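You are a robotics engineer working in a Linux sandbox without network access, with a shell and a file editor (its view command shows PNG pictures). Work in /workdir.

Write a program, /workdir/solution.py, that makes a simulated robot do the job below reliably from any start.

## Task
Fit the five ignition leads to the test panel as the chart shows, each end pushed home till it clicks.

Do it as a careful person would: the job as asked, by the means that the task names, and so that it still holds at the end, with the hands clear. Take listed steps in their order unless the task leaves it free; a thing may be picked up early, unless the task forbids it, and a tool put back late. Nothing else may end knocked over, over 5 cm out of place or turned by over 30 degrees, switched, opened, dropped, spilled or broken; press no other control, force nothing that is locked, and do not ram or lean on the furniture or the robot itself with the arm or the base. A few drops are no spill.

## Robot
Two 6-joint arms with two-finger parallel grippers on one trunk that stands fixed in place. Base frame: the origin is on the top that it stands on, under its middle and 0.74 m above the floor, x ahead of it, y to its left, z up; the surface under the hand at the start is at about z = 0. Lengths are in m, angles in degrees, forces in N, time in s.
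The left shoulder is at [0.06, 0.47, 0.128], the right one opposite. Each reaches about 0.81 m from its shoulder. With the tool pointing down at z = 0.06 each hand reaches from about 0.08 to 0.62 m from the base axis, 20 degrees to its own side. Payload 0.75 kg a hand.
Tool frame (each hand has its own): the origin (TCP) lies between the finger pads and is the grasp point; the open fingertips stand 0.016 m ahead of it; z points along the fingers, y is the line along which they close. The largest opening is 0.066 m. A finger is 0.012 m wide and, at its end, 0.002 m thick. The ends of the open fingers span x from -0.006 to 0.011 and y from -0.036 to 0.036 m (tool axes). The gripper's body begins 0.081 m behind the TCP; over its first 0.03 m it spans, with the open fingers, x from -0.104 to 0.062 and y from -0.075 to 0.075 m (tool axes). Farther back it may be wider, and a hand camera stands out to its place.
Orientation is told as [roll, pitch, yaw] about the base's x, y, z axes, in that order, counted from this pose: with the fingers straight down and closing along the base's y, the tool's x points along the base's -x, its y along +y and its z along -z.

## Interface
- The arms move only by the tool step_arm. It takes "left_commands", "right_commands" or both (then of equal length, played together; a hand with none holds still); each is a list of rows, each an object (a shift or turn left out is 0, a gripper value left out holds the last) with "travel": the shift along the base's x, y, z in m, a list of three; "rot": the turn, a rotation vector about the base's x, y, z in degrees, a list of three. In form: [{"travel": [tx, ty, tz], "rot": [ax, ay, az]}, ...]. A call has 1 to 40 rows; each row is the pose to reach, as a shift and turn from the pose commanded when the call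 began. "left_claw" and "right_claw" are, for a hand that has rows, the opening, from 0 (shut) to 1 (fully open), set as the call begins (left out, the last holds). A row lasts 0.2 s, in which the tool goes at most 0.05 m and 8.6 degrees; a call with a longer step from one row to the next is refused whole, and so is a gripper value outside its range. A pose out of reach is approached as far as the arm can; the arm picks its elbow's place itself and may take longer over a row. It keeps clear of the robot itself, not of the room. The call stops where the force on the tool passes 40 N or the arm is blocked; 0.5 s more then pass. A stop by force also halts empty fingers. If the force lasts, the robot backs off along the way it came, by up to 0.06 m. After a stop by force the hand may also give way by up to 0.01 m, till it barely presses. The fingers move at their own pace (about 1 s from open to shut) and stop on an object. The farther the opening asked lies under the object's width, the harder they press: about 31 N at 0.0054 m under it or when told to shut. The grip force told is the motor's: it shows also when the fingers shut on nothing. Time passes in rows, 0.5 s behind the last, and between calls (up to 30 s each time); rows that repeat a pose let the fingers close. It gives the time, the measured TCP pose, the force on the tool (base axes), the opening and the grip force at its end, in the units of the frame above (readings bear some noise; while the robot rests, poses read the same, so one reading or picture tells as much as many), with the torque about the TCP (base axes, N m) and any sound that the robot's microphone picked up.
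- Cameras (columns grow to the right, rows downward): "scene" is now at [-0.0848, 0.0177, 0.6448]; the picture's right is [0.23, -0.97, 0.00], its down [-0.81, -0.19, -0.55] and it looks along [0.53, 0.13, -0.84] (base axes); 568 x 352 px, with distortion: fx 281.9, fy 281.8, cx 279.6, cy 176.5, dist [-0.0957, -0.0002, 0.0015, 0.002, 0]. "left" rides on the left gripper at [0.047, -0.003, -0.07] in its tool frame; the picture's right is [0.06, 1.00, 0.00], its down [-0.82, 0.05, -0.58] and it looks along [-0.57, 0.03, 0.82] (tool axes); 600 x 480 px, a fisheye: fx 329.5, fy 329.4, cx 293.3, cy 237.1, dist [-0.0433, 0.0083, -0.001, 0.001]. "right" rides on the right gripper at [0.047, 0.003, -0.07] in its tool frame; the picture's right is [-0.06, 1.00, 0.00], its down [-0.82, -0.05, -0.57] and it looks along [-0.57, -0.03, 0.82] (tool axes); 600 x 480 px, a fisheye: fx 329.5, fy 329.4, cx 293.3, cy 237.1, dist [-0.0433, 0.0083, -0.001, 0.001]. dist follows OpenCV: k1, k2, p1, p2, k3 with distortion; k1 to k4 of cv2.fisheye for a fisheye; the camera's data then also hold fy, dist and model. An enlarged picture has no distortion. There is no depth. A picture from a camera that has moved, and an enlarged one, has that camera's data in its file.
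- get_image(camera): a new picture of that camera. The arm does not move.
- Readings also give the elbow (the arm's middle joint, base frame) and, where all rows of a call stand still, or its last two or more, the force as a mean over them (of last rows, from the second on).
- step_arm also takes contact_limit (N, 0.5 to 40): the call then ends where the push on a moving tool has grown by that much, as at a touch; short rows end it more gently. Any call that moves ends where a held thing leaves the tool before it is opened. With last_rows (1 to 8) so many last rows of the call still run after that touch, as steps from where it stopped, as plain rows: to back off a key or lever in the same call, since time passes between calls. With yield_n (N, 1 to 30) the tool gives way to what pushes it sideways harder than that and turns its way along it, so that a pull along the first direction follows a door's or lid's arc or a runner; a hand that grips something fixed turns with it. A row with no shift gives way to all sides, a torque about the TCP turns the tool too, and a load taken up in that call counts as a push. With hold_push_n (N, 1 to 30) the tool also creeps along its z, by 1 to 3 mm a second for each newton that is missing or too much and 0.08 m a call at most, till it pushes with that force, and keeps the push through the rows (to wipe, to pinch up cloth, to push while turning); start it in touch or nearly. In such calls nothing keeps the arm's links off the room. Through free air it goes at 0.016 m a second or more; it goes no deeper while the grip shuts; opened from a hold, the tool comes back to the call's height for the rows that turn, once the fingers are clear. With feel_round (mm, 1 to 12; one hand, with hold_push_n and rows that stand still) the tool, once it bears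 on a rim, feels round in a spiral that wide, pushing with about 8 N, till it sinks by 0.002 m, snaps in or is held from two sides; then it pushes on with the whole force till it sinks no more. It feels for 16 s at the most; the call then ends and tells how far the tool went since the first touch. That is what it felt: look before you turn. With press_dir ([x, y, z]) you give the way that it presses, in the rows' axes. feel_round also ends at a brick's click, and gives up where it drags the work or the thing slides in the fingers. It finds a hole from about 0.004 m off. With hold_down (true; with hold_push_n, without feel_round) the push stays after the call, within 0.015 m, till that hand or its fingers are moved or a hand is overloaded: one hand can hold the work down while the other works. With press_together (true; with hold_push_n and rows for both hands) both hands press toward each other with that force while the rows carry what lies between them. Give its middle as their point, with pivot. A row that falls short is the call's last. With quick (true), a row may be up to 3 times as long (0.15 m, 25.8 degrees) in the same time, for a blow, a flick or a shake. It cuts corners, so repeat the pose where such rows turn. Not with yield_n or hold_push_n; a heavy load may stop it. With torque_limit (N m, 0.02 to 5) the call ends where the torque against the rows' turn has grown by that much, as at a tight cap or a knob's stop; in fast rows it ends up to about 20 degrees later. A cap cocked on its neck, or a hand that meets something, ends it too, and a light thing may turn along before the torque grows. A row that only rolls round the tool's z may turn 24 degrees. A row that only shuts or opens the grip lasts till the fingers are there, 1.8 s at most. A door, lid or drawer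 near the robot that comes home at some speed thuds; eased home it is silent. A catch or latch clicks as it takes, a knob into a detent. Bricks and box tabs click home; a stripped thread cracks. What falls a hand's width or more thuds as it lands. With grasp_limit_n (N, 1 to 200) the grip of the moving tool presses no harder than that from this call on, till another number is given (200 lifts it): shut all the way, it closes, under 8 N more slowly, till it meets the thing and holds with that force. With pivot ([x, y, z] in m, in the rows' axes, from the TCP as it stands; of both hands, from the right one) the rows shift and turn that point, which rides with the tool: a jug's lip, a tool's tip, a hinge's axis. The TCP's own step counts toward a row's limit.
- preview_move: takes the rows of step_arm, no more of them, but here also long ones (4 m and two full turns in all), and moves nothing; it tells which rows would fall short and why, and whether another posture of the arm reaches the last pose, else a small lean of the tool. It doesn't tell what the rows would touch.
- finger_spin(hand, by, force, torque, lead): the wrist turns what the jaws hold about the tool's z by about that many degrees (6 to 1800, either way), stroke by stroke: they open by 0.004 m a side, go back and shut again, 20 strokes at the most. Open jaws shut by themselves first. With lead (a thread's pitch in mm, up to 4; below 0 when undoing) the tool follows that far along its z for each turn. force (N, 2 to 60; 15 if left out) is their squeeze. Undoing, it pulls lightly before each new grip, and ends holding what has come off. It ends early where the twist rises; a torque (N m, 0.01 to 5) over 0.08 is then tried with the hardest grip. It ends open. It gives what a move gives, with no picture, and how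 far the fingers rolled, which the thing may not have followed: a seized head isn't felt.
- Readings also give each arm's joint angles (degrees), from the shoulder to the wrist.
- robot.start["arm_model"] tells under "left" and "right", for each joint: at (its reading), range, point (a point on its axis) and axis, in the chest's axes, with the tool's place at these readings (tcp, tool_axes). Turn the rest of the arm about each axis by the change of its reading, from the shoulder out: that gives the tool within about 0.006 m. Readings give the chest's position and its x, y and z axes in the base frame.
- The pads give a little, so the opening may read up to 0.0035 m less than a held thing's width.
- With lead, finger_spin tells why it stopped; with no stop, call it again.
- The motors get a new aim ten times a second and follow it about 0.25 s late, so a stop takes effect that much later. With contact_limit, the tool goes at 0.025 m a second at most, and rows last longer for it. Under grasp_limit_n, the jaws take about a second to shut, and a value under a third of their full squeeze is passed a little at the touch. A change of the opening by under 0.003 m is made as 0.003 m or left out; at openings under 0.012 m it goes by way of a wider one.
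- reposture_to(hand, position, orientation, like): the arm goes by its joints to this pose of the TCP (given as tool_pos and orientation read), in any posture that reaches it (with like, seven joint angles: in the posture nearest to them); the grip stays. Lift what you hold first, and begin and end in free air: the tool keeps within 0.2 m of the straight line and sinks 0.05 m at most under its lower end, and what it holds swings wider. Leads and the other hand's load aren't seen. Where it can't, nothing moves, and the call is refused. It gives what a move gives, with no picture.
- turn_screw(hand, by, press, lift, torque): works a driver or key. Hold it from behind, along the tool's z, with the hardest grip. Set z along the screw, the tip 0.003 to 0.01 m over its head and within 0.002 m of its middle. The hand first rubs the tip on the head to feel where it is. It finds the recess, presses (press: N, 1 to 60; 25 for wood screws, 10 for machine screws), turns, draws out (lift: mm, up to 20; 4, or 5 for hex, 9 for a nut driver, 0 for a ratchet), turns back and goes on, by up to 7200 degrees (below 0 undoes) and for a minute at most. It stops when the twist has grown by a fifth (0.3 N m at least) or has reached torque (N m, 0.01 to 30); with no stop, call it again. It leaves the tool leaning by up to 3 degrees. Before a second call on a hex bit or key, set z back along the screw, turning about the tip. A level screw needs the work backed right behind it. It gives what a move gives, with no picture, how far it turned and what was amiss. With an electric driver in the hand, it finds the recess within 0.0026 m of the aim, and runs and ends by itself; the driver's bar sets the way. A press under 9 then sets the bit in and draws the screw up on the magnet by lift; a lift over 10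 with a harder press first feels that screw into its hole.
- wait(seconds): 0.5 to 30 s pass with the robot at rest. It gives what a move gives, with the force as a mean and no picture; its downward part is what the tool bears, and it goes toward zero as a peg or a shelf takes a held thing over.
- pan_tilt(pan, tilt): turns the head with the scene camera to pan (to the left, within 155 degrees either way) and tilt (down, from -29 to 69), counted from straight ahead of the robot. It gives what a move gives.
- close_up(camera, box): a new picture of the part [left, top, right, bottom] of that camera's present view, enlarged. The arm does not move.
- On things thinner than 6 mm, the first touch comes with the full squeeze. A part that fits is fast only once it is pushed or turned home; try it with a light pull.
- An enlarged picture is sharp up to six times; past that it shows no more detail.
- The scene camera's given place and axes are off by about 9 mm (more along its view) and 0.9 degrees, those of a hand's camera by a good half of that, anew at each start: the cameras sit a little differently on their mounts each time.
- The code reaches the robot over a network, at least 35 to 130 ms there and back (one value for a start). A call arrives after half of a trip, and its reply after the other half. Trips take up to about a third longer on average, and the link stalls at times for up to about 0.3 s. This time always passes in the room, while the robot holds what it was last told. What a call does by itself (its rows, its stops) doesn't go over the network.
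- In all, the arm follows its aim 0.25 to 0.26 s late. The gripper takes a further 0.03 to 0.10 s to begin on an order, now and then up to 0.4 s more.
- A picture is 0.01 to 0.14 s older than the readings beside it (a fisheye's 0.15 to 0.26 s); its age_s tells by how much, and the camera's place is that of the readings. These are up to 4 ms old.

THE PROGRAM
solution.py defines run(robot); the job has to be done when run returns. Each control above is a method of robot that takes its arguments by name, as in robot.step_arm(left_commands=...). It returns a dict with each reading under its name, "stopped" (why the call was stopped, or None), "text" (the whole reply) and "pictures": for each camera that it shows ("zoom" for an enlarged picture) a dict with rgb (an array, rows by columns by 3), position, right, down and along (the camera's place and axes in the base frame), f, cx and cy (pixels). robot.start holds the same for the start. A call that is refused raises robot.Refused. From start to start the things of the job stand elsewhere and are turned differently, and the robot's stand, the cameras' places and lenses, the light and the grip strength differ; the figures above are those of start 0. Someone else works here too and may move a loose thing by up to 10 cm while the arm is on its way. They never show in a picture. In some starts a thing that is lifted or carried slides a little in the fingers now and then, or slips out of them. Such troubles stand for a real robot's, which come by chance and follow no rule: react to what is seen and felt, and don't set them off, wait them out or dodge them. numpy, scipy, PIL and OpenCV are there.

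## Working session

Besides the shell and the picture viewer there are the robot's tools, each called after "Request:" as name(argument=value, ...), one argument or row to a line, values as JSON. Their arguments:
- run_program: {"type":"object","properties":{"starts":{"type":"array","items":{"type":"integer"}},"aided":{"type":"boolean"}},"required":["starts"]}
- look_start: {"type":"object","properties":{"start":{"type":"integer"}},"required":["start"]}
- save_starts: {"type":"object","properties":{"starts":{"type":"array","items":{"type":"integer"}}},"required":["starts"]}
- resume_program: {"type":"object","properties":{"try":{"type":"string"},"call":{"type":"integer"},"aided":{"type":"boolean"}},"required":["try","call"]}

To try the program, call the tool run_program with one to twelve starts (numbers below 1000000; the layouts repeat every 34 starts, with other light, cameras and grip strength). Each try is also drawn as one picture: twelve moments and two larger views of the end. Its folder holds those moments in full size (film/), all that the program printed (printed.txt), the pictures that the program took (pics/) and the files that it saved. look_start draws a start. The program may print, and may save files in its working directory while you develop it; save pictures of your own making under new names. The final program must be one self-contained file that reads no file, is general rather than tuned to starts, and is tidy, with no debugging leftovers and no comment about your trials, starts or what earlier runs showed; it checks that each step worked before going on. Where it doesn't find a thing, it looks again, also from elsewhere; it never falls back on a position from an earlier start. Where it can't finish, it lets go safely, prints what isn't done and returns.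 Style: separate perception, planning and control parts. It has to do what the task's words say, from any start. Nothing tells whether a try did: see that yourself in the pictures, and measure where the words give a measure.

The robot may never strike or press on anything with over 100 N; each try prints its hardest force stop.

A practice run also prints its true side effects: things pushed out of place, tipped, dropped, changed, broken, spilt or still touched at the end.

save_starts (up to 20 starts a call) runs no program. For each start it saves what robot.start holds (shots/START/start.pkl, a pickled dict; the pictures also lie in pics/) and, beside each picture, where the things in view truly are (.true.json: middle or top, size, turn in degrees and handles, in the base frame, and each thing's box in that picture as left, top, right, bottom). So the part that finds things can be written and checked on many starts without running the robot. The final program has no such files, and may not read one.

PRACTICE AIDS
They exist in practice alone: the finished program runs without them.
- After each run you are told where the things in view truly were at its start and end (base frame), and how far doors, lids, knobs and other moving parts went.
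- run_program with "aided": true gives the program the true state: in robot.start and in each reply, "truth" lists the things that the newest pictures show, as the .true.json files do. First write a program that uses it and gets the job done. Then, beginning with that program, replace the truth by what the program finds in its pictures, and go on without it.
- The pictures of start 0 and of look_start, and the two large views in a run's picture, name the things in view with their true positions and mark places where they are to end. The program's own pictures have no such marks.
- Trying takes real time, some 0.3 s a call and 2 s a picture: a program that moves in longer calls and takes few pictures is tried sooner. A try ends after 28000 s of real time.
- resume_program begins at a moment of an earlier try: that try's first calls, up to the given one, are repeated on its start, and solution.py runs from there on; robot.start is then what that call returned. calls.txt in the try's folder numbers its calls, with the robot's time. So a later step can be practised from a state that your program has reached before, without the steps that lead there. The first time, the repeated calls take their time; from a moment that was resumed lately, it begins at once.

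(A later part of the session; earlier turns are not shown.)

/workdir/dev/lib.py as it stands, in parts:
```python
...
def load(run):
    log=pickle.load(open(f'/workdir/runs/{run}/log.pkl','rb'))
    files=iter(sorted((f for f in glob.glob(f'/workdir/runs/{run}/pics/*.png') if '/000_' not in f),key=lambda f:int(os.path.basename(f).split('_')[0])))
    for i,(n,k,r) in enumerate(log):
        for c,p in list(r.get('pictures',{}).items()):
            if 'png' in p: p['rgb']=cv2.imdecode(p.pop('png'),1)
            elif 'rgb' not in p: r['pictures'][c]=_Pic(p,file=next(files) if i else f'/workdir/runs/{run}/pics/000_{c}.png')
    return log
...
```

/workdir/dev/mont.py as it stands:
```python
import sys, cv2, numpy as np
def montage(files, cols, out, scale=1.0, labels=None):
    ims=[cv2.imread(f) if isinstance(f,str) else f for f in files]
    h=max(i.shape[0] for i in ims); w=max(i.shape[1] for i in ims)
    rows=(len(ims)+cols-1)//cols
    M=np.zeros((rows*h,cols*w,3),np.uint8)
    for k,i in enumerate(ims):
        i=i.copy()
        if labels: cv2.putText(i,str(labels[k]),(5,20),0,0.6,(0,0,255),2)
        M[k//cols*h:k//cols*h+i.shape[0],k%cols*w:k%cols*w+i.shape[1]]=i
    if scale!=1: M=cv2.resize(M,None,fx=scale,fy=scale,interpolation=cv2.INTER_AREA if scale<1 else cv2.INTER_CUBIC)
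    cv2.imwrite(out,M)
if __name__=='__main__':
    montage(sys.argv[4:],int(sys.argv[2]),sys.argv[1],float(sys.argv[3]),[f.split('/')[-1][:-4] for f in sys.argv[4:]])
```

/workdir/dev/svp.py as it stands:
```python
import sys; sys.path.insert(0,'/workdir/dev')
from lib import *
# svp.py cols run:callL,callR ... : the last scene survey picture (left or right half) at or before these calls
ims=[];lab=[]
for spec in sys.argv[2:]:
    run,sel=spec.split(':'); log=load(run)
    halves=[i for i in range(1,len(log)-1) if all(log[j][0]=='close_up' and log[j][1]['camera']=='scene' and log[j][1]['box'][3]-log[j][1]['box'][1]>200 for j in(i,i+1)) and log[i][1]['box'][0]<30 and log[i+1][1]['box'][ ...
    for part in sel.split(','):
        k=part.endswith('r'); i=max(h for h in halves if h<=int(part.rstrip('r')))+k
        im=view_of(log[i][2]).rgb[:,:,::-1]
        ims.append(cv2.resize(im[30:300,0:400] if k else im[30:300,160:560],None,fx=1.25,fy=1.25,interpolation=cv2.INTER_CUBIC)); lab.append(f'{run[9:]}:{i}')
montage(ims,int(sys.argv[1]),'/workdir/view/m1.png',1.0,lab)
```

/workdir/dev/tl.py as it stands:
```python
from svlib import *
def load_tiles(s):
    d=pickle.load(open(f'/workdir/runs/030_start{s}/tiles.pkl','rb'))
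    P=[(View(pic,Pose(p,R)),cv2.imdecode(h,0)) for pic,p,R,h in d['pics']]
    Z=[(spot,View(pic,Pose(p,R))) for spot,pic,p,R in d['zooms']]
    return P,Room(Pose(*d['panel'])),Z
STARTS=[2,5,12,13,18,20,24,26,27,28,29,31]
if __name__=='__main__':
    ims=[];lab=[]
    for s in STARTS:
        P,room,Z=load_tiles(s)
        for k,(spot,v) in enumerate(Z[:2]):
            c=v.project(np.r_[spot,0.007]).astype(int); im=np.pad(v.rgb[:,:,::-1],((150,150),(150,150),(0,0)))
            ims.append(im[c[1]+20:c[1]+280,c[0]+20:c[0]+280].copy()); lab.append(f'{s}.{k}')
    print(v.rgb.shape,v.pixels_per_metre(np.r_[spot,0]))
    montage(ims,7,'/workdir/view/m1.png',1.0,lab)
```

View /workdir/view/m1.png

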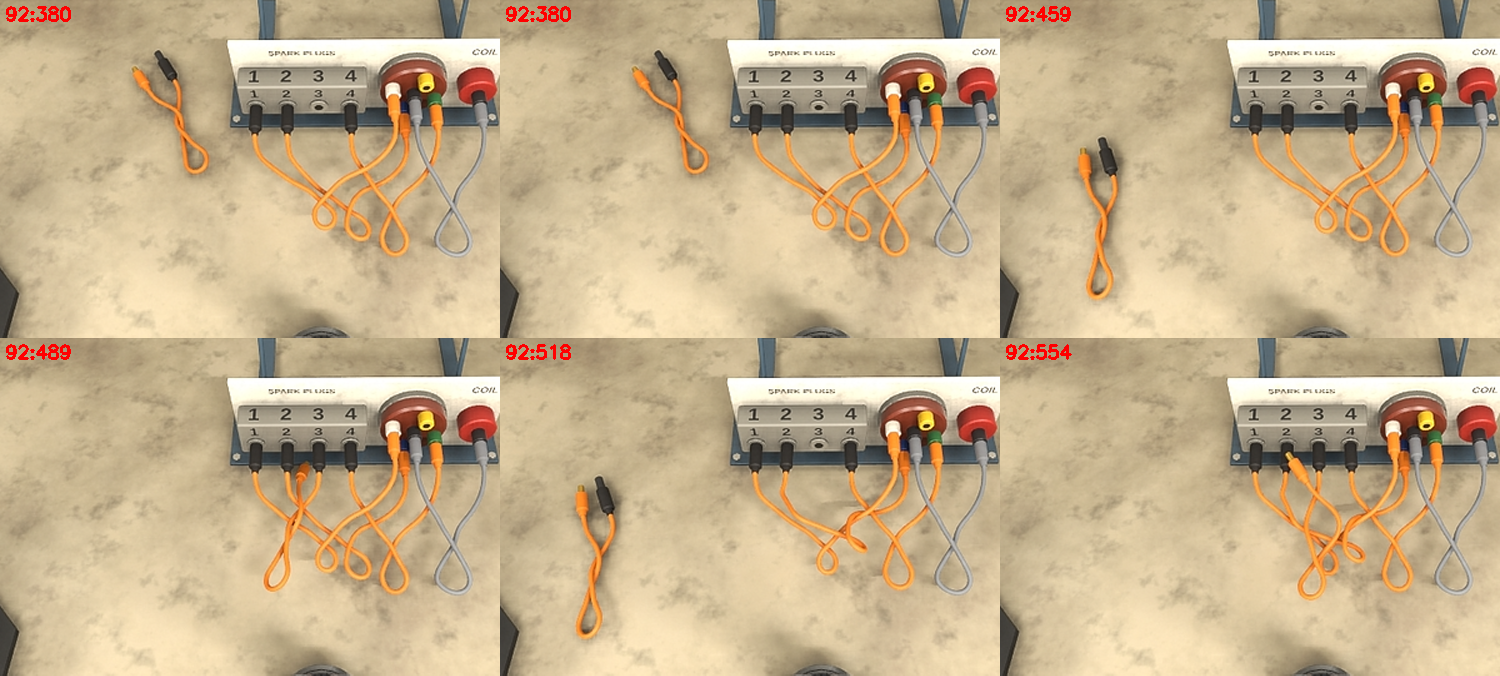

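```bash
cd /workdir && python dev/svp.py 3 032_start92:53,89,108,167,317,344; cat src/d_leads.py
```

```text
# ======================================================================================
# Perception: plugs and cables
# ======================================================================================

CABLE_OF = {"boot": "orange", "orange": "orange", "grey": "grey"}
UNTRACED = 28.0
NOSE_OF = {"boot": "nose", "orange": "brass", "grey": "brass"}


def bench_colour(pixels):
    """The commonest colour among the lighter of these pixels."""
    pixels = pixels.reshape(-1, 3)[::7]
    light = pixels.sum(1)
    return np.median(pixels[light > 0.55 * np.percentile(light, 80)], 0)


def materials(rgb, bench):
    """Soft masks of what the leads are made of, by colour relative to the bench."""
    r, g, b = np.moveaxis(np.log((rgb + 4) / (bench + 4)).astype(np.float32), -1, 0)
    red, yellow, light = r - g, g - b, (r + g + b) / 3
    warm, paint = ramp(red + yellow, 0.3, 0.7), ramp(-red, 0.17, 0.25)
    return {"orange": warm * ramp(red, 0.22, 0.4),
            "any": ramp(red + yellow, 0.6, 0.9) + ramp(-red - yellow, 0.17, 0.25),
            "brass": ramp(yellow, 0.18, 0.36) * ramp(yellow - 2 * red, -0.08, 0.08),
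            "boot": ramp(-light, 0.55, 0.9) * (1 - warm) * (1 - paint),
            "nose": ramp(-light, 0.35, 0.65) * (1 - warm) * (1 - paint),
            "grey": ramp(-red - yellow, 0.11, 0.23) * (1 - paint) * ramp(light, -0.9, -0.65)}


def fill_hulls(mask, view, solids):
    """Paint the picture of each solid, given by its corners, into the mask."""
    for corners in solids:
        pixels = np.clip(view.project(np.reshape(corners, (-1, 3))), -8000, 8000)
        cv2.fillConvexPoly(mask, cv2.convexHull(np.round(pixels * 16).astype(np.int32)), 1, shift=4)
    return mask


def blank(view):
    return np.zeros(view.size[::-1], np.uint8)


def plug_hull(plug, extra=0.0):
    ball = BALL * (plug.shape.radius + extra)
    return np.r_[plug.at(plug.shape.nose) + ball, plug.rear + ball]


def finger_mask(view, tool, opening):
    corners = np.stack([finger_corners(opening, z) for z in (16 * MM, -32 * MM)], 1)
    return fill_hulls(blank(view), view, tool.apply(corners))


class Silhouette:
    """Points on the outline of a plug in one picture, with their outward normals there."""

    def __init__(self, view, plug, hidden):
        depths, radii = plug.shape.profile.T
        eye = view.pose.p - plug.tip
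        eye_depth = -eye @ plug.axis
        toward = eye + eye_depth * plug.axis
        distance = norm(toward)
        toward = toward / distance

        def surface(depth, radius, angle):
            depth, radius, angle = (a[:, None] for a in np.broadcast_arrays(depth, radius, angle))
            return plug.at(depth) + radius * (np.cos(angle) * toward + np.sin(angle) * np.cross(plug.axis, toward))

        circle = np.linspace(-np.pi, np.pi, 40, endpoint=False)
        rings = [surface(depth, radius, circle) for depth, radius in zip(depths, radii)]
        self.mask = fill_hulls(blank(view), view, zip(rings, rings[1:]))
        points, tangents, places = [], [], []
        for k in range(len(depths) - 2):
            points.append(rings[k])
            tangents.append(unit(np.cross(plug.axis, rings[k] - plug.at(depths[k]))))
            places.append(np.full(len(circle), depths[k]))
            length = depths[k + 1] - depths[k]
            slope = (radii[k + 1] - radii[k]) / max(length, 1e-9)
            graze = (radii[k] - slope * (depths[k] - eye_depth)) / distance
            if length > 1.5 * MM and abs(graze) < 1:
                along = np.arange(0.5 * MM, length, MM)
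                for angle in (np.arccos(graze), -np.arccos(graze)):
                    line = surface(depths[k] + along, radii[k] + slope * along, angle)
                    points.append(line)
                    tangents.append(np.tile(unit(line[-1] - line[0]), (len(line), 1)))
                    places.append(depths[k] + along)
        points, places = np.concatenate(points), np.concatenate(places)
        pixels, normals = normals_of(view, points, np.concatenate(tangents))
        ahead, behind = sample(self.mask.astype(np.float32), [pixels + 1.8 * normals, pixels - 1.8 * normals])
        normals[ahead > behind] *= -1
        keep = (np.minimum(ahead, behind) < 0.15) & (np.maximum(ahead, behind) > 0.85) & view.shows(pixels, 4)
        keep &= ~sample(hidden, [pixels, pixels + 4 * normals]).any(0)
        self.points, self.normals, self.on_nose = points[keep], normals[keep], places[keep] < plug.shape.nose
        self.pivot = plug.middle

    def moved(self, shift, spin):
        return (self.points - self.pivot) @ turn(spin).T + self.pivot + shift


class PlugFinder:
    """Fits the outline of a plug to one picture, of which the hidden part tells nothing."""

    BLUR = 1.5 * MM

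    def __init__(self, view, hidden):
        self.view, self.hidden = view, hidden
        self.image = blur(view.rgb, 0.6)
        self.masks = materials(self.image, bench_colour(self.image[hidden == 0]))

    def search(self, plug, shifts, spins, bias=0.0, nose_weight=1.0):
        """For each spin the shift at which the outline best encloses the plug's colour: (score, plug), best first."""
        gap = 1.2 * MM * self.view.pixels_per_metre(plug.middle)
        layers = blur(np.dstack([self.masks[plug.kind], self.masks[NOSE_OF[plug.kind]], 1 - self.hidden]), gap / 2)
        colours = blur(self.image, gap / 2)
        found = []
        for spin in spins:
            turned = plug.moved(0.0, spin)
            outline = Silhouette(self.view, turned, blank(self.view))
            if len(outline.points) < 30:
                continue
            pixels = self.view.project(outline.points[None] + shifts[:, None])
            sides = pixels - gap * outline.normals, pixels + gap * outline.normals
            inner, outer = (sample(layers, side) for side in sides)
            step = np.abs(sample(colours, sides[0]) - sample(colours, sides[1])).max(2)
            contrast = np.where(outline.on_nose, (inner - outer)[..., 1], (inner - outer)[..., 0])
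            lengthwise = unit(np.diff(self.view.project([turned.tip, turned.rear]), axis=0)[0])
            weights = (1 + 2 * np.abs(outline.normals @ lengthwise)) * inner[..., 2] * outer[..., 2]
            weights[:, outline.on_nose] *= nose_weight
            scores = np.sum(weights * (0.7 * contrast + 0.3 * ramp(step, 5, 35)), 1) / (weights.sum(1) + 40)
            scores -= bias * np.linalg.norm(shifts, axis=1)
            found.append((scores.max(), turned.moved(shifts[scores.argmax()], np.zeros(3))))
        return sorted(found, key=lambda pair: -pair[0]) or [(0.0, plug)]

    def refine(self, plug, doubts):
        """The share of the outline that fits the edges, and the plug so fitted; doubts(plug) adds what else is known."""
        scale = self.view.pixels_per_metre(plug.middle) * MM
        share = 0.0
        for reach in (1.2, 0.8, 0.5, 0.3):
            reach = max(round(2 * reach * scale) / 2, 2)
            outline = Silhouette(self.view, plug, self.hidden)
            if len(outline.points) < 30:
                return 0.0, plug
            edges, strength = nearest_edges(self.image, self.view.project(outline.points), outline.normals, reach)

            def misses(x):
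                return np.sum((self.view.project(outline.moved(x[:3], x[3:])) - edges) * outline.normals, 1)

            x = solve(lambda x: np.r_[robust(misses(x), reach / 4) * np.minimum(strength / 15, 1),
                                      doubts(plug.moved(x[:3], x[3:])), x[3:] @ plug.axis * 100], np.zeros(6))
            share = np.sum((np.abs(misses(x)) < 0.8) & (strength > 5)) / max(len(edges), 60)
            plug = plug.moved(x[:3], x[3:])
        return share, plug

    def best(self, plugs, doubts, unlikely=lambda plug: 0.0):
        """Of these rough places the one that fits best once it is refined, or None if none fits well."""
        rated = []
        for share, plug in (self.refine(plug, doubts) for plug in plugs):
            score = self.search(plug, np.zeros((1, 3)), np.zeros((1, 3)))[0][0]
            rated.append((score + share - unlikely(plug), score, share, plug))
        _, score, share, plug = max(rated, key=lambda entry: entry[0])
        note('    rating', round(score, 2), round(share, 2))  # DEV
        return plug if score > 0.15 and share > 0.6 else None

    def lying(self, guess, slack):
        """The plug near the guess, on the bench or on top of something, or None."""
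        across, sight = unit(np.cross(Z_AXIS, guess.axis)), unit(guess.middle - self.view.pose.p)
        wide = grid((guess.axis, slack, 2 * MM), (across, slack, 2 * MM))

        def start(spin, raised=0.0, tilt=0.0):
            rough = guess.moved(-raised * sight, spin * Z_AXIS + tilt * across)
            rough = self.search(rough, wide, grid((Z_AXIS, 0.3, 0.1)), bias=0.1 / slack)[0][1]
            sideways = np.cross(Z_AXIS, rough.axis)
            fine = grid((rough.axis, 2 * MM, MM), (sideways, MM, MM), (sight, 12 * MM, 3 * MM))
            return self.search(rough, fine, grid((Z_AXIS, 0.05, 0.05), (sideways, 0.15, 0.15)))[0][1]

        likely = [(0, 0), (np.pi, 0), (0, 18 * MM), (0, 36 * MM)]
        tilted = [(0, 8 * MM, tilt) for tilt in (0.25, -0.25, 0.5, -0.5)]
        turned = [(spin, 0) for spin in np.radians([36, -36, 72, -72, 108, -108, 144, -144])]
        for starts, slope in ((likely, 0.08), (tilted, 0.3), (turned, 0.08)):
            plug = self.best([start(*values) for values in starts], lambda plug: [plug.axis[2] / slope])
            if plug is not None:
                return plug
        return None

    def held(self, guess):
        """The plug between the fingers, or None; the view and the plugs are in the tool frame."""
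        found = self.search(guess, grid((X_AXIS, 12 * MM, MM), (Z_AXIS, 9 * MM, 1.5 * MM)), grid((Y_AXIS, 0.42, 0.07)), 4)
        return self.best([guess] + [plug for _, plug in found[:3]],
                         lambda plug: [plug.middle[1] / (0.3 * MM), plug.axis[1] / 0.01],
                         lambda plug: norm(plug.axis - guess.axis) + 10 * norm(plug.middle - guess.middle))

    def standing_out(self, seated):
        """How much the picture looks like a plug in this socket, and by how much that stands short of home."""
        gaps = np.arange(-2 * MM, seated.shape.nose - 3 * MM, MM)
        score, plug = self.search(seated, -gaps[:, None] * seated.axis, grid((Z_AXIS, 0.05, 0.05)), 6, 0)[0]
        return score, (seated.middle - plug.middle) @ seated.axis

    def clutter(self, points):
        """How much of a cable or plug is seen at these points."""
        taken = cv2.erode(self.masks["any"] * (1 - self.hidden), np.ones((7, 7), np.uint8))
        return sample(taken, self.view.project(points))


class BenchMap:
    """The bench from above at the height of the plugs, with a soft mask for each material."""

    LEVEL, CELL, STEP, BLUR = 7 * MM, MM, 5 * MM, 4.5 * MM
    LOW, HIGH = np.array([-0.06, -0.62]), np.array([0.68, 0.68])

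    def __init__(self, pictures):
        """Each picture is a view with the mask of what hides the bench in it; the first to show a spot counts."""
        x, y = np.meshgrid(*(np.arange(a, b, self.CELL) for a, b in zip(self.LOW, self.HIGH)), indexing="ij")
        places = np.stack([x, y, 0 * x + self.LEVEL], -1).astype(np.float32)
        self.views = [view for view, _ in pictures]
        self.seen = np.zeros(x.shape, bool)
        self.masks = {name: np.zeros(x.shape, np.float32) for name in materials(np.ones(3), np.ones(3))}
        for view, hidden in pictures:
            pixels = view.project(places)
            fresh = view.shows(pixels) & ~self.seen & (sample(hidden, pixels) == 0)
            fresh &= view.pose.local(places)[..., 2] > 0.05
            if fresh.sum() < 1000:
                continue
            rgb = sample(blur(view.rgb, 0.6), pixels)[fresh]
            for name, mask in materials(rgb, bench_colour(rgb)).items():
                self.masks[name][fresh] = mask
            self.seen |= fresh
        self.masks["unseen"] = 1 - self.seen.astype(np.float32)
        taken = sum(self.masks[name] for name in ("orange", "boot", "grey")) > 0.6
        taken = cv2.morphologyEx(taken.astype(np.uint8), cv2.MORPH_OPEN, np.ones((3, 3), np.uint8))
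        self.masks["room"] = cv2.distanceTransform(1 - taken, cv2.DIST_L2, 3) * self.CELL

    def cells(self, points):
        return ((np.asarray(points)[..., :2] - self.LOW) / self.CELL)[..., ::-1]

    def at(self, name, points):
        """A mask's values under an array of points."""
        cells = self.cells(points)
        count = cells.size // 2
        rows = np.resize(cells, (count // 1024 + 1, 1024, 2))
        return sample(self.masks[name], rows).ravel()[:count].reshape(cells.shape[:-1])

    def clutter(self, points):
        """How much of a cable or plug lies at these points."""
        return ramp(-self.at("room", points), -MM, 0)

    def shadow(self, plug):
        """Where a plug that is up in a socket appears on the map."""
        views = [view for view in self.views if view.shows(view.project(plug.at(plug.shape.length + 15 * MM)))]
        view = (views or self.views[-1:])[0]
        tip, rear = view.on_level(view.project([plug.tip, plug.rear]), self.LEVEL)
        return Plug(plug.kind, rear + unit(tip - rear) * plug.shape.length, unit(tip - rear))

    def plug_scores(self, kind, middles, yaws):
        """How much a plug of this kind at each middle and yaw looks like what the map shows."""
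        s = SHAPES[kind]
        along = np.c_[np.cos(yaws), np.sin(yaws)]
        across = along[:, ::-1] * [-1, 1]

        def share(name, first, last, *sides):
            back = np.linspace(first, last, 4) - (s.nose + s.shoulder) / 2
            offsets = np.stack([side * across - d * along for d in back for side in sides], 1)
            return self.at(name, middles[:, None, None] + offsets[None]).mean(-1)

        nose_name, wide = NOSE_OF[kind], s.radius + 5 * MM
        body = share(kind, s.nose + 4 * MM, s.shoulder - 2 * MM, -5 * MM, 0, 5 * MM)
        nose = share(nose_name, 2 * MM, s.nose - 5 * MM, 0)
        tail = np.minimum(share(kind, s.shoulder, s.length - 2 * MM, 0),
                          share(CABLE_OF[kind], s.length + 3 * MM, s.length + 12 * MM, 0) + 0.3)
        flanks = share(kind, s.nose + 2 * MM, s.shoulder - 2 * MM, -wide, wide)
        waist = share(kind, s.shoulder + 7 * MM, s.length + 8 * MM, -8 * MM, 8 * MM)
        beyond = (share(nose_name, -9 * MM, -4 * MM, 0) + share(kind, 0, 6 * MM, -wide + 3 * MM, wide - 3 * MM)) / 2
        return body * (0.25 + 0.4 * nose + 0.35 * tail) - 0.25 * flanks - 0.2 * waist - 0.3 * beyond

    def plugs(self):
        """Whatever looks like a lying plug, the plainest first."""
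        found = []
        for kind in SHAPES:
            thick = cv2.erode((self.masks[kind] > 0.4).astype(np.uint8), np.ones((7, 7), np.uint8))
            middles = np.argwhere(thick[::2, ::2]) * 2 * self.CELL + self.LOW
            coarse = np.radians(np.arange(0, 360, 10))
            if not len(middles):
                continue
            middles = middles[::len(middles) // 4000 + 1]
            scores = self.plug_scores(kind, middles, coarse)
            while scores.max() > 0.45:
                i, j = np.unravel_index(scores.argmax(), scores.shape)
                near = middles[i] + grid((X_AXIS[:2], 2 * MM, MM), (Y_AXIS[:2], 2 * MM, MM))
                yaws = coarse[j] + np.radians(np.arange(-10, 11, 2))
                fine = self.plug_scores(kind, near, yaws)
                weights = np.exp((fine - fine.max()) / 0.02)
                middle = np.r_[weights.sum(1) @ near / weights.sum(), SHAPES[kind].radius]
                axis = heading(np.degrees(weights.sum(0) @ yaws / weights.sum()))
                plug = Plug(kind, middle + axis * (SHAPES[kind].nose + SHAPES[kind].shoulder) / 2, axis)
                if fine.max() > 0.55:
                    found.append((fine.max(), plug))
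                offset = middles - middle[:2]
                scores[(np.abs(offset @ axis[:2]) < 30 * MM) & (np.abs(offset @ [-axis[1], axis[0]]) < 10 * MM)] = 0
        return [plug for _, plug in sorted(found, key=lambda pair: -pair[0])]

    def follow(self, plug, length):
        """Likely courses of the cable that leaves a plug: per step their points so far, directions and costs."""
        step, bends = self.STEP, np.radians([0, -7, 7, -15, 15, -27, 27])
        courses, yaws, costs = plug.rear[None, None, :2], np.radians([yaw_of(-plug.axis)]), np.zeros(1)
        levels = [(courses, yaws, costs)]
        while len(levels) * step < length:
            parents = np.repeat(np.arange(len(yaws)), len(bends))
            bend = np.tile(bends, len(yaws))
            yaws = yaws[parents] + bend
            along = np.c_[np.cos(yaws), np.sin(yaws)]
            places = courses[parents, -1] + step * along
            side = 1.5 * MM * along[:, ::-1] * [-1, 1]
            probes = np.stack([places + side, places - side, places - along * step / 2])
            cover = sum(self.at(name, probes) for name in {"boot", "grey", "orange", "unseen"})
            support = np.maximum(self.at(CABLE_OF[plug.kind], probes), 0.75 * np.minimum(cover, 1))
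            costs = costs[parents] + (1 - support.mean(0)) + 1.5 * bend ** 2
            order = np.argsort(costs)
            keys = np.c_[np.round(places / (2.5 * MM)), np.round(yaws / 0.2)][order] @ [1e7, 1e3, 1]
            keep = order[np.sort(np.unique(keys, return_index=True)[1])[:700]]
            keep = keep[costs[keep] < costs[keep[0]] + 9]
            courses, yaws, costs = np.hstack([courses[parents[keep]], places[keep, None]]), yaws[keep], costs[keep]
            levels.append((courses, yaws, costs))
        return levels

    def link(self, first, second, spare):
        """The cheapest way to join two traces into one cable that looks longer by some steps: cost and course."""
        half = round(CABLE_LENGTH / 2 / self.STEP)
        courses, yaws, costs = first[half]
        best = UNTRACED, np.zeros((0, 2))
        for level in range(half - 12, half + 8 + 2 * spare):
            others, other_yaws, other_costs = second[level]
            gaps = cdist(courses[:, -1], others[:, -1])
            m, n = np.nonzero(gaps < 10 * MM)
            total = (costs[m] + other_costs[n] + (gaps[m, n] / (4 * MM)) ** 2
                     + 6 * (1 + np.cos(other_yaws[n] - yaws[m])) + ((level - half - spare) / (5 + spare)) ** 2)
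            if len(total) and total.min() < best[0]:
                best = total.min(), np.r_[courses[m[total.argmin()]], others[n[total.argmin()], -2::-1]]
        return best

    def leads(self, plugs, raised):
        """Every pair of plugs that could be the ends of one lead. The raised ones are up in their sockets."""
        ends = plugs + raised
        traces = [self.follow(end, CABLE_LENGTH / 2 + 0.11) for end in ends]
        leads = []
        for (a, first), (b, second) in itertools.combinations(zip(ends, traces), 2):
            matching = {a.kind, b.kind} in ({"boot", "orange"}, {"grey"})
            if matching and a in plugs and norm(a.rear - b.rear) < CABLE_LENGTH + 0.06:
                leads.append(Lead((a, b), *self.link(first, second, 6 * (b in raised))))
        return leads


@dataclass(frozen=True, eq=False)
class Lead:
    """Two plugs, what speaks against a cable between them, and its course on the map as far as that is known."""
    ends: tuple
    cost: float
    course: np.ndarray

    @property
    def parts(self):
        """The middle lines of its plugs' bodies and of its cable."""
        return [np.linspace(end.at(end.shape.nose), end.rear, 9)[:, :2] for end in self.ends] + [self.course]


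def crossings(first, second):
    """Where two lines of points cross: the index on each, and the sine of the angle between them."""

    def sides(points, others):
        return np.einsum("ik,ijk->ij", np.diff(points, axis=0)[:, ::-1] * [1, -1], others - points[:-1, None]) > 0

    def way(points, index):
        return unit(np.diff(stretch_of(points, index)[[0, -1]], axis=0)[0])

    if not len(first) or not len(second):
        return []
    pairs = np.argwhere(np.diff(sides(first, second)) & np.diff(sides(second, first)).T)
    return [(i, j, abs(np.linalg.det([way(first, i), way(second, j)]))) for i, j in pairs]


def stretch_of(points, index):
    return points[max(index - 3, 0):index + 5]


def roughness(view, points, index):
    """The sharpest step in brightness on the smoothest way along a line; an edge across it shows what lies on top."""
    stretch = stretch_of(points, index)
    middle = np.polyval(np.polyfit(np.linspace(-1, 1, len(stretch)), stretch, 2),
                        np.linspace(-0.85, 0.85, 8 * len(stretch))[:, None])
    across = unit(np.gradient(middle, axis=0))[:, ::-1] * [1, -1]
    ways = np.insert(middle + np.linspace(-2.5, 2.5, 11)[:, None, None] * MM * across, 2, BenchMap.LEVEL, axis=2)
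    profiles = sample(log_value(view), view.project(ways))
    return np.abs(profiles[:, 3:] - profiles[:, :-3]).max(1).min() + 0.01


def same_place(a, b):
    return a.kind == b.kind and norm(a.tip - b.tip) + norm(a.rear - b.rear) < 14 * MM


def best_pairing(leads):
    """The leads without a common end that explain the plugs best, and how well."""
    if not leads:
        return 0.0, []
    end = leads[0].ends[0]
    options = [best_pairing([lead for lead in leads if end not in lead.ends])]
    for lead in leads:
        if end in lead.ends:
            gain, rest = best_pairing([other for other in leads if not set(other.ends) & set(lead.ends)])
            options.append((gain + UNTRACED + 3 - lead.cost, [lead] + rest))
    return max(options, key=lambda option: option[0])
```

View /workdir/view/m1.png

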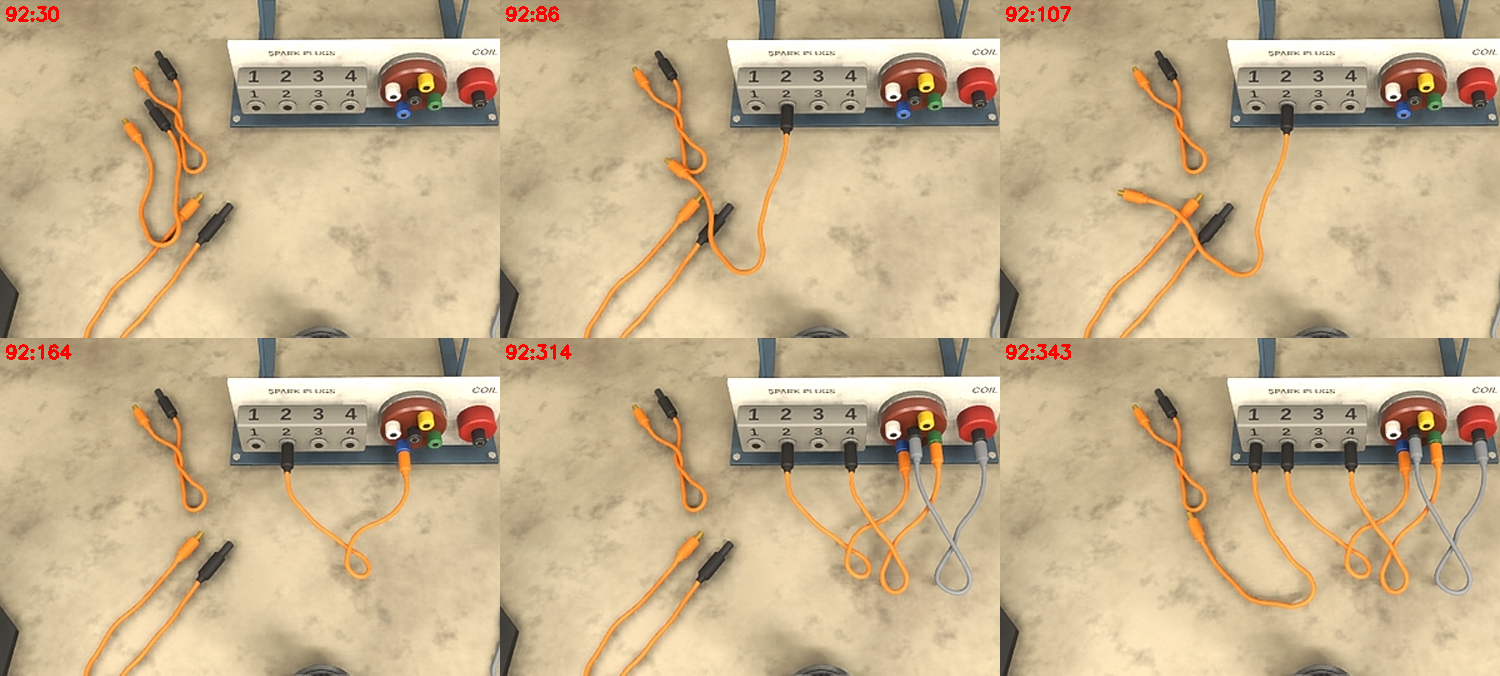

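```bash
cd /workdir && ls shots | tr '\n' ' '; ls shots/$(ls shots | head -1) shots/$(ls shots | head -1)/pics; cat src/b_parts.py; ls runs | grep -E '^03[12]' | tr '\n' ' '; ls runs/032_start92/pics | head -8
```

```text
0 1 10 11 12 13 14 15 16 17 18 19 2 20 21 22 23 24 25 26 27 28 29 3 30 31 32 33 4 5 6 7 8 9 shots/0:
pics
start.pkl

shots/0/pics:
000_left.json
000_left.png
000_left.true.json
000_right.json
000_right.png
000_right.true.json
000_scene.json
000_scene.png
000_scene.true.json
# ======================================================================================
# The parts: their shapes, and what the chart asks for
# ======================================================================================


def tower(angle):
    return 0.0, 31 * np.cos(np.radians(angle)), 31 * np.sin(np.radians(angle))


# Panel frame: origin on the bench under the mouth of the middle tower, x into the sockets.
CAP_HEIGHT = 80 * MM
SOCKETS = {name: np.array(place) * MM + CAP_HEIGHT * Z_AXIS for name, place in {
    "1": (4, 210, -16), "2": (4, 168, -16), "3": (4, 126, -16), "4": (4, 84, -16),
    "white": tower(20), "yellow": tower(110), "green": tower(200), "blue": tower(290),
    "middle": (0, 0, 0), "coil": (0, -88, -8)}.items()}

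# The chart's leads from the bottom of the cap upward, so that no plug is in the fingers' way.
# Each has the hand that fits it best and its two ends, in the order in which they are best fitted.
CHART = [("left", (("boot", "2"), ("orange", "blue"))),
         ("right", (("orange", "green"), ("boot", "4"))),
         ("right", (("grey", "coil"), ("grey", "middle"))),
         ("left", (("boot", "1"), ("orange", "white"))),
         ("left", (("boot", "3"), ("orange", "yellow")))]
PLUG_FOR = {socket: kind for _, ends in CHART for kind, socket in ends}

# Solid parts of the panel and of what stands round it: x, y and z from and to.
PANEL_BOXES = np.array([
    (13, 103, -135, 254, 0, 7),         # foot plate
    (4, 44, 60, 236, 42, 97),           # block with the spark plugs
    (0, 44, -45, 45, 35, 125),          # distributor cap
    (0, 44, -112, -64, 48, 96),         # coil
    (42, 50, -119, 238, 0, 147),        # board
    (100, 275, 196, 224, 0, 120),       # legs of the chart
    (100, 275, -106, -78, 0, 120),
    (186, 275, -156, 274, 113, 600),    # chart
    (312, 500, -900, 900, 0, 900),      # wall
]).reshape(-1, 3, 2) * MM
BENCH_SIDES = -500 * MM, 660 * MM


def hole_radius(name):
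    return (5.6 if name.isdigit() else 4.15) * MM


@dataclass(frozen=True, eq=False)
class PlugShape:
    """A turned part: (distance from the tip, radius), ending in a stub of its cable."""
    profile: np.ndarray
    nose: float
    shoulder: float
    length: float
    radius: float
    nose_radius: float


def plug_shape(nose, nose_radius, shoulder, radius, neck):
    length = shoulder + 10
    profile = [(0, nose_radius - 0.8), (0.8, nose_radius), (nose, nose_radius), (nose, radius - 0.6),
               (nose + 0.6, radius), (shoulder, radius), (shoulder + neck, 5.4), (length, 4), (length, 3),
               (length + 12, 3)]
    return PlugShape(np.array(profile) * MM, *np.array([nose, shoulder, length, radius, nose_radius]) * MM)


SHAPES = {"boot": plug_shape(22, 5.4, 56, 8.5, 3),
          "orange": plug_shape(14, 4.0, 40, 7.5, 2),
          "grey": plug_shape(14, 4.0, 40, 7.5, 2)}

# Outline of the +y fingertip as the hand camera sees it (tool frame, y from the pad).
FINGER_OUTLINE = np.array([(14.3, 14.4, -12.0), (9.1, 1.45, 15.9), (9.1, -0.1, 15.9),
                           (-0.9, -0.1, 16.0), (-11.3, 2.8, -12.5)]) * MM
FULL_OPENING = 66 * MM
CABLE_LENGTH = 385 * MM


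def finger_corners(opening, z):
    """Corners of the two fingers' cross-sections at a tool-frame z."""
    back = 16 * MM - z
    x = -0.9 * MM - min(0.365 * back, 18 * MM), 9.1 * MM + min(0.186 * back, 10 * MM)
    y = opening / 2, opening / 2 + 1.5 * MM + min(0.46 * back, 22 * MM)
    return np.array([[(a, side * b, z) for a in x for b in y] for side in (-1, 1)])


@dataclass(frozen=True, eq=False)
class Plug:
    """One end of a lead: its tip, and the direction in which that points."""
    kind: str
    tip: np.ndarray
    axis: np.ndarray

    @property
    def shape(self):
        return SHAPES[self.kind]

    @property
    def middle(self):
        return self.at((self.shape.nose + self.shape.shoulder) / 2)

    @property
    def rear(self):
        return self.at(self.shape.length)

    def at(self, depth):
        return self.tip - depth * self.axis

    def seen_from(self, frame):
        return self.carried_by(frame.inverse())

    def carried_by(self, frame):
        return Plug(self.kind, frame.apply(self.tip), frame.R @ self.axis)

    def moved(self, shift, spin):
        """Shifted, and turned about the middle of its body."""
        R = turn(spin)
        return Plug(self.kind, self.middle + shift + R @ (self.tip - self.middle), R @ self.axis)


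031_start114 031_start117 031_start47 031_start57 031_start58 031_start60 031_start61 031_start62 031_start63 031_start65 031_start67 031_start88 032_start104 032_start34 032_start37 032_start43 032_start50 032_start64 032_start66 032_start86 032_start92 032_start94 032_start96 032_start97 000_left.json
000_left.png
000_right.json
000_right.png
000_scene.json
000_scene.png
005_scene.json
005_scene.png
```

```bash
cd /workdir && cat > dev/chart.py <<'E'
import cv2, json, glob, numpy as np, sys
tiles=[]
for f in [f'shots/{i}/pics/000_scene.png' for i in range(34)]+sorted(glob.glob('runs/032_*/pics/000_scene.png'))[:2]:
    im=cv2.imread(f)
    t=im[0:130,190:510].copy()
    cv2.putText(t,f.split('/')[1][-6:],(2,125),0,0.45,(0,0,255),1)
    tiles.append(t)
rows=[np.hstack(tiles[i:i+6]) for i in range(0,36,6)]
cv2.imwrite('view/m1.png',np.vstack(rows))
E
python dev/chart.py; python - <<'E'
import json
d=json.load(open('/workdir/shots/5/pics/000_scene.true.json'))
print(json.dumps(d)[:1500])
E
```

```text
{"time_s": 0.0, "things": [{"name": "orange plug lead", "centre": [0.215, 0.117, 0.003], "corners": [[0.13, 0.11, 0.003], [0.3, 0.089, 0.009], [0.31, 0.131, 0.008], [0.137, 0.133, 0.003]], "top_z": 0.009, "box": [231, 207, 265, 279]}, {"name": "orange tower plug", "centre": [0.337, 0.129, 0.008], "size": [0.015, 0.015, 0.042], "yaw": -94.0, "tilt": 90, "foot_top_z": [0.0, 0.015], "box": [247, 191, 254, 208]}, {"name": "spark plug boot", "centre": [0.335, 0.087, 0.009], "size": [0.017, 0.017, 0.058], "yaw": -94.0, "tilt": 90, "foot_top_z": [0.0, 0.017], "box": [261, 191, 271, 213]}, {"name": "orange plug lead", "centre": [0.438, 0.369, 0.007], "corners": [[0.371, 0.398, 0.013], [0.489, 0.298, 0.009], [0.519, 0.329, 0.008], [0.409, 0.43, 0.006]], "top_z": 0.014, "box": [153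, 143, 206, 179]}, {"name": "orange tower plug", "centre": [0.541, 0.314, 0.008], "size": [0.015, 0.015, 0.042], "yaw": -123.0, "tilt": 90, "foot_top_z": [0.0, 0.015], "box": [198, 134, 211, 145]}, {"name": "spark plug boot", "centre": [0.519, 0.28, 0.009], "size": [0.017, 0.017, 0.058], "yaw": -123.0, "tilt": 90, "foot_top_z": [0.0, 0.017], "box": [205, 138, 221, 152]}, {"name": "orange plug lead", "centre": [0.339, 0.329, 0.003], "corners": [[0.26, 0.316, 0.003], [0.262, 0.293, 0.003], [0.428, 0.334, 0.009], [0.423, 0.376, 0.008]], "top_z": 0.009, "box": [170, 166, 191, 220]}, {"name": "orange tower plug", "centre": [0.449, 0.384, 0.008], "size": [0.015, 0.015, 0.042], "yaw": -73.0, "tilt": 90, "foot_top_z"
```

View /workdir/view/m1.png

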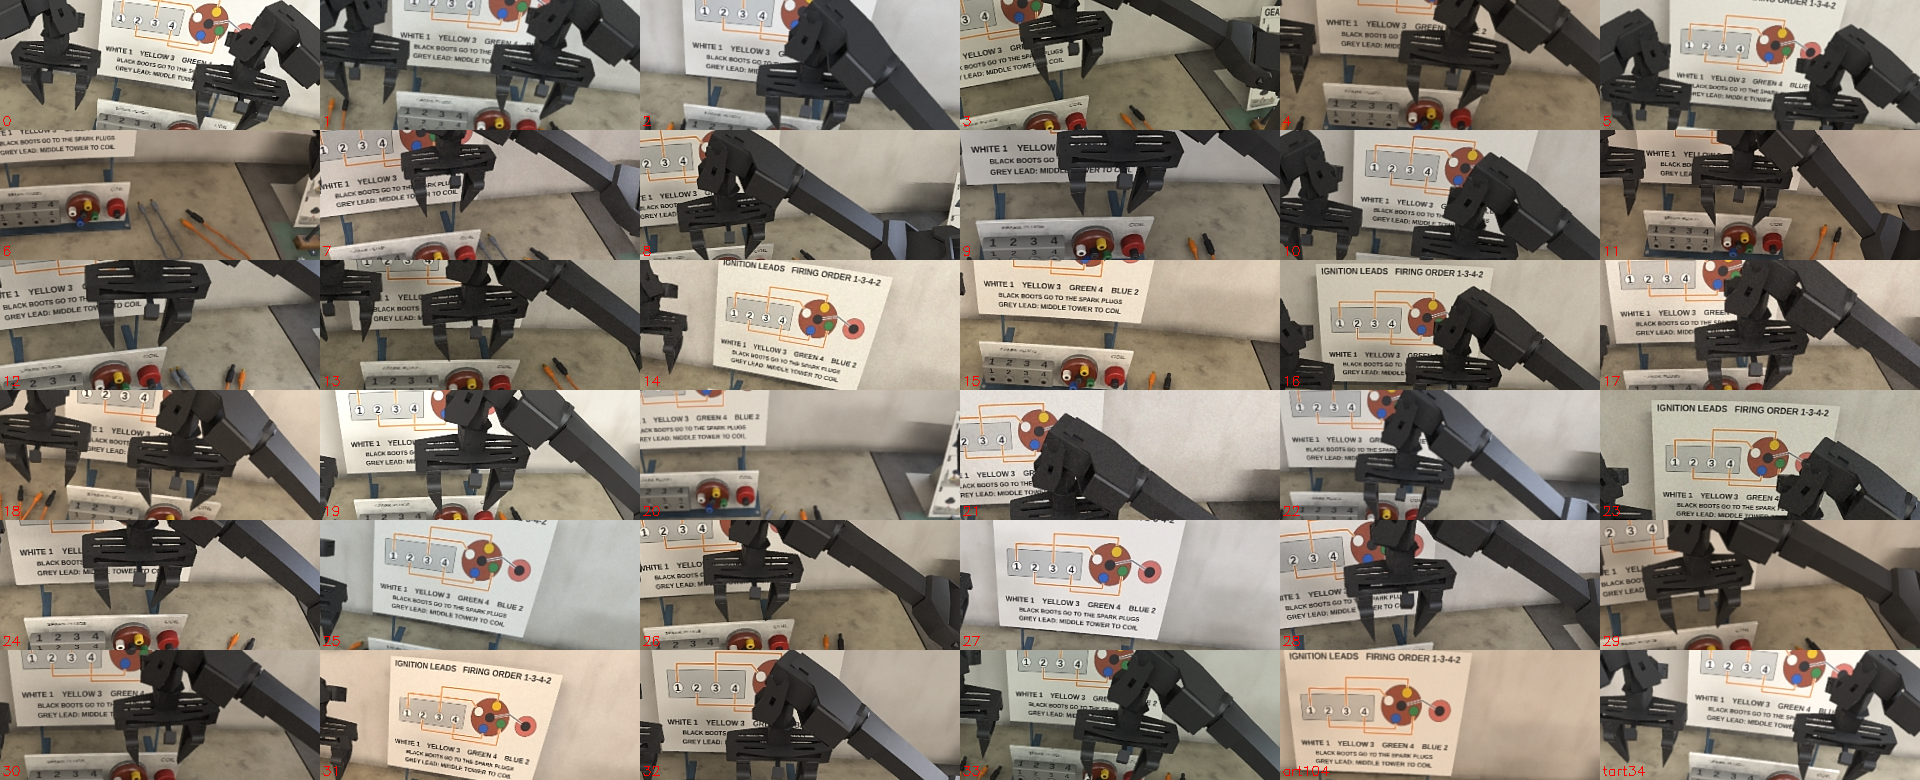

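```bash
cd /workdir && cat dev/ed.py dev/dump.py dev/ov3.py; ls dev/sv | wc -l; ls dev/sv | head -5
```

```text
def sub(path,old,new):
    s=open(path).read(); assert s.count(old)==1,(path,old[:60],s.count(old)); open(path,'w').write(s.replace(old,new))
def cut(path,a,b,new):
    s=open(path).read(); i=s.index(a); j=s.index(b,i+1) if b else len(s); open(path,'w').write(s[:i]+new+s[j:])
import sys; sys.path.insert(0,'/workdir/dev')
from lib import *
import lib
lib.note=lib.print=lambda *a:None
# replays runs and saves every survey's pictures, for work on the survey without the robot
os.makedirs('/workdir/dev/sv',exist_ok=True)
_bp=Lookout.bench_pictures; _ly=PlugFinder.lying
for run in sys.argv[1:]:
    R=Replay(run); job=Job(R)
    def bp(self,arm,look):
        P=_bp(self,arm,look)
        pickle.dump(dict(pics=[({k:v for k,v in dict(v.picture).items() if k!='rgb'},v.pose.p,v.pose.R,cv2.imencode('.png',h)[1]) for v,h in P],panel=(self.room.panel.p,self.room.panel.R),plugged=dict(self.room.plugged),look=look),open(f'/workdir/dev/sv/{run}_{R.i:03d}.pkl','wb'))
        return P
    Lookout.bench_pictures=bp
    H=[]
    def ly(self,guess,slack):
        p=_ly(self,guess,slack); v=self.view
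        H.append(dict(call=R.i,pic={k:x for k,x in dict(v.picture).items() if k!='rgb'},pose=(v.pose.p,v.pose.R),hidden=cv2.imencode('.png',self.hidden)[1],guess=(guess.kind,guess.tip,guess.axis),slack=slack,plug=p and (p.kind,p.tip,p.axis)))
        pickle.dump(H,open(f'/workdir/dev/sv/hover_{run}.pkl','wb'))
        return p
    PlugFinder.lying=ly
    try: job.prepare(); job.work()
    except (Done,Setback) as e: print(e)
    print(run,R.i,len(R.log))
from tl import *
import lib
lib.note=lambda *w: print('   ',*w)
class R: 
    start=pickle.load(open('/workdir/shots/0/start.pkl','rb'))
for s in STARTS:
    P,room,Z=load_tiles(s); job=Job(R); job.room=job.lookout.room=room; L=job.lookout; job.LOOKS=1
    L.bench_pictures=lambda arm,look:P
    L.scene_picture=lambda pts,margin=0: min(Z,key=lambda z:norm(z[0]-pts.mean(0)[:2]))[1]
    print(s)
    C=job.candidates(job.leads_to_fit()[0])
    print('   ',[(c.plug.kind[0],*np.round(room.panel.local(c.plug.tip)[:2]*1000).astype(int).tolist(),round(float(c.costs.min()),1)) for c in C if c.costs.min()<28 and c.plug.kind=='boot'])
    ch=job.choose(C,job.arms.values(),L.bench,1.5); print('    ->',ch.arm.hand,ch.candidate.plug.kind,room.panel.local(ch.candidate.plug.tip)[:2]*1000,ch.shifting,round(ch.cost,1))
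400
031_start114_031.pkl
031_start114_060.pkl
031_start114_091.pkl
031_start114_094.pkl
031_start114_111.pkl
```

```bash
cd /workdir && cat dev/lib.py | head -60; cat dev/svlib.py; (python dev/dump.py 032_start92 032_start86 032_start104 032_start96 032_start97 032_start94 > /tmp/d1.txt 2>&1 &) ; python dev/dump.py 032_start34 032_start37 032_start43 032_start50 032_start64 032_start66 2>&1 | tail; cat /tmp/d1.txt
```

```text
import sys,pickle,glob,os,json
sys.path.insert(0,'/workdir/dev')
exec(compile(''.join(open(f).read() for f in sorted(glob.glob('/workdir/src/[a-y]*.py'))),'/workdir/dev/all_src.py','exec'))
open('/workdir/dev/all_src.py','w').write(''.join(open(f).read() for f in sorted(glob.glob('/workdir/src/[a-y]*.py'))))
from mont import montage
np.set_printoptions(precision=2,suppress=True,linewidth=200)
def tool(r,h): return Pose(np.array(r[h+'_tool_pos']),Rotation.from_euler('xyz',r[h+'_orientation'],degrees=True).as_matrix()@TOOL_DOWN)
def dots(im,px,col=(0,255,0),r=0.9):
    for q in np.asarray(px).reshape(-1,2):
        if np.all(np.abs(q)<5000): cv2.circle(im,tuple(int(a) for a in q*16),int(r*16),col,-1,cv2.LINE_AA,4)
class _Pic(dict):
    def __missing__(s,k):
        if k=='rgb': return np.ascontiguousarray(cv2.imread(s['file'])[:,:,::-1])
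        raise KeyError(k)
def load(run):
    log=pickle.load(open(f'/workdir/runs/{run}/log.pkl','rb'))
    files=iter(sorted((f for f in glob.glob(f'/workdir/runs/{run}/pics/*.png') if '/000_' not in f),key=lambda f:int(os.path.basename(f).split('_')[0])))
    for i,(n,k,r) in enumerate(log):
        for c,p in list(r.get('pictures',{}).items()):
            if 'png' in p: p['rgb']=cv2.imdecode(p.pop('png'),1)
            elif 'rgb' not in p: r['pictures'][c]=_Pic(p,file=next(files) if i else f'/workdir/runs/{run}/pics/000_{c}.png')
    return log
class Done(BaseException): pass
class Replay:
    class Refused(Exception): pass
    def __init__(s,run,stop=None): s.log=load(run); s.start=s.log[0][2]; s.i=0; s.stop=stop or len(s.log)-1
    def __getattr__(s,name):
        def f(**k):
            if s.i>=s.stop: raise Done()
            s.i+=1; n,kk,r=s.log[s.i]
            if n!=name: print('DIVERGED at',s.i,n,name); raise Done()
            return r
        return f
def show_plug(view,hidden,*plugs):
    im=view.rgb[:,:,::-1].copy()
    for p,c in zip(plugs,((0,0,255),(0,255,0),(255,255,0))):
        if p is not None: dots(im,view.project(Silhouette(view,p,hidden).points),c,0.7)
    return im
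def view_of(r): return View(list(r['pictures'].values())[0])
import sys; sys.path.insert(0,'/workdir/dev')
from lib import *
import lib
def load_sv(name):
    d=pickle.load(open(f'/workdir/dev/sv/{name}.pkl','rb'))
    P=[(View(lib._Pic(pic),Pose(p,R)),cv2.imdecode(h,0)) for pic,p,R,h in d['pics']]
    room=Room(Pose(*d['panel'])); room.plugged=d['plugged']
    return P,room,d['look']
def half_of(room): return [a[1] for _,e in CHART for a,b in (e,e[::-1]) if a[1] in room.plugged and b[1] not in room.plugged]
032_start34 344 345
032_start37 331 332
032_start43 350 351
032_start50 341 342
032_start64 374 375
032_start66 306 307
```

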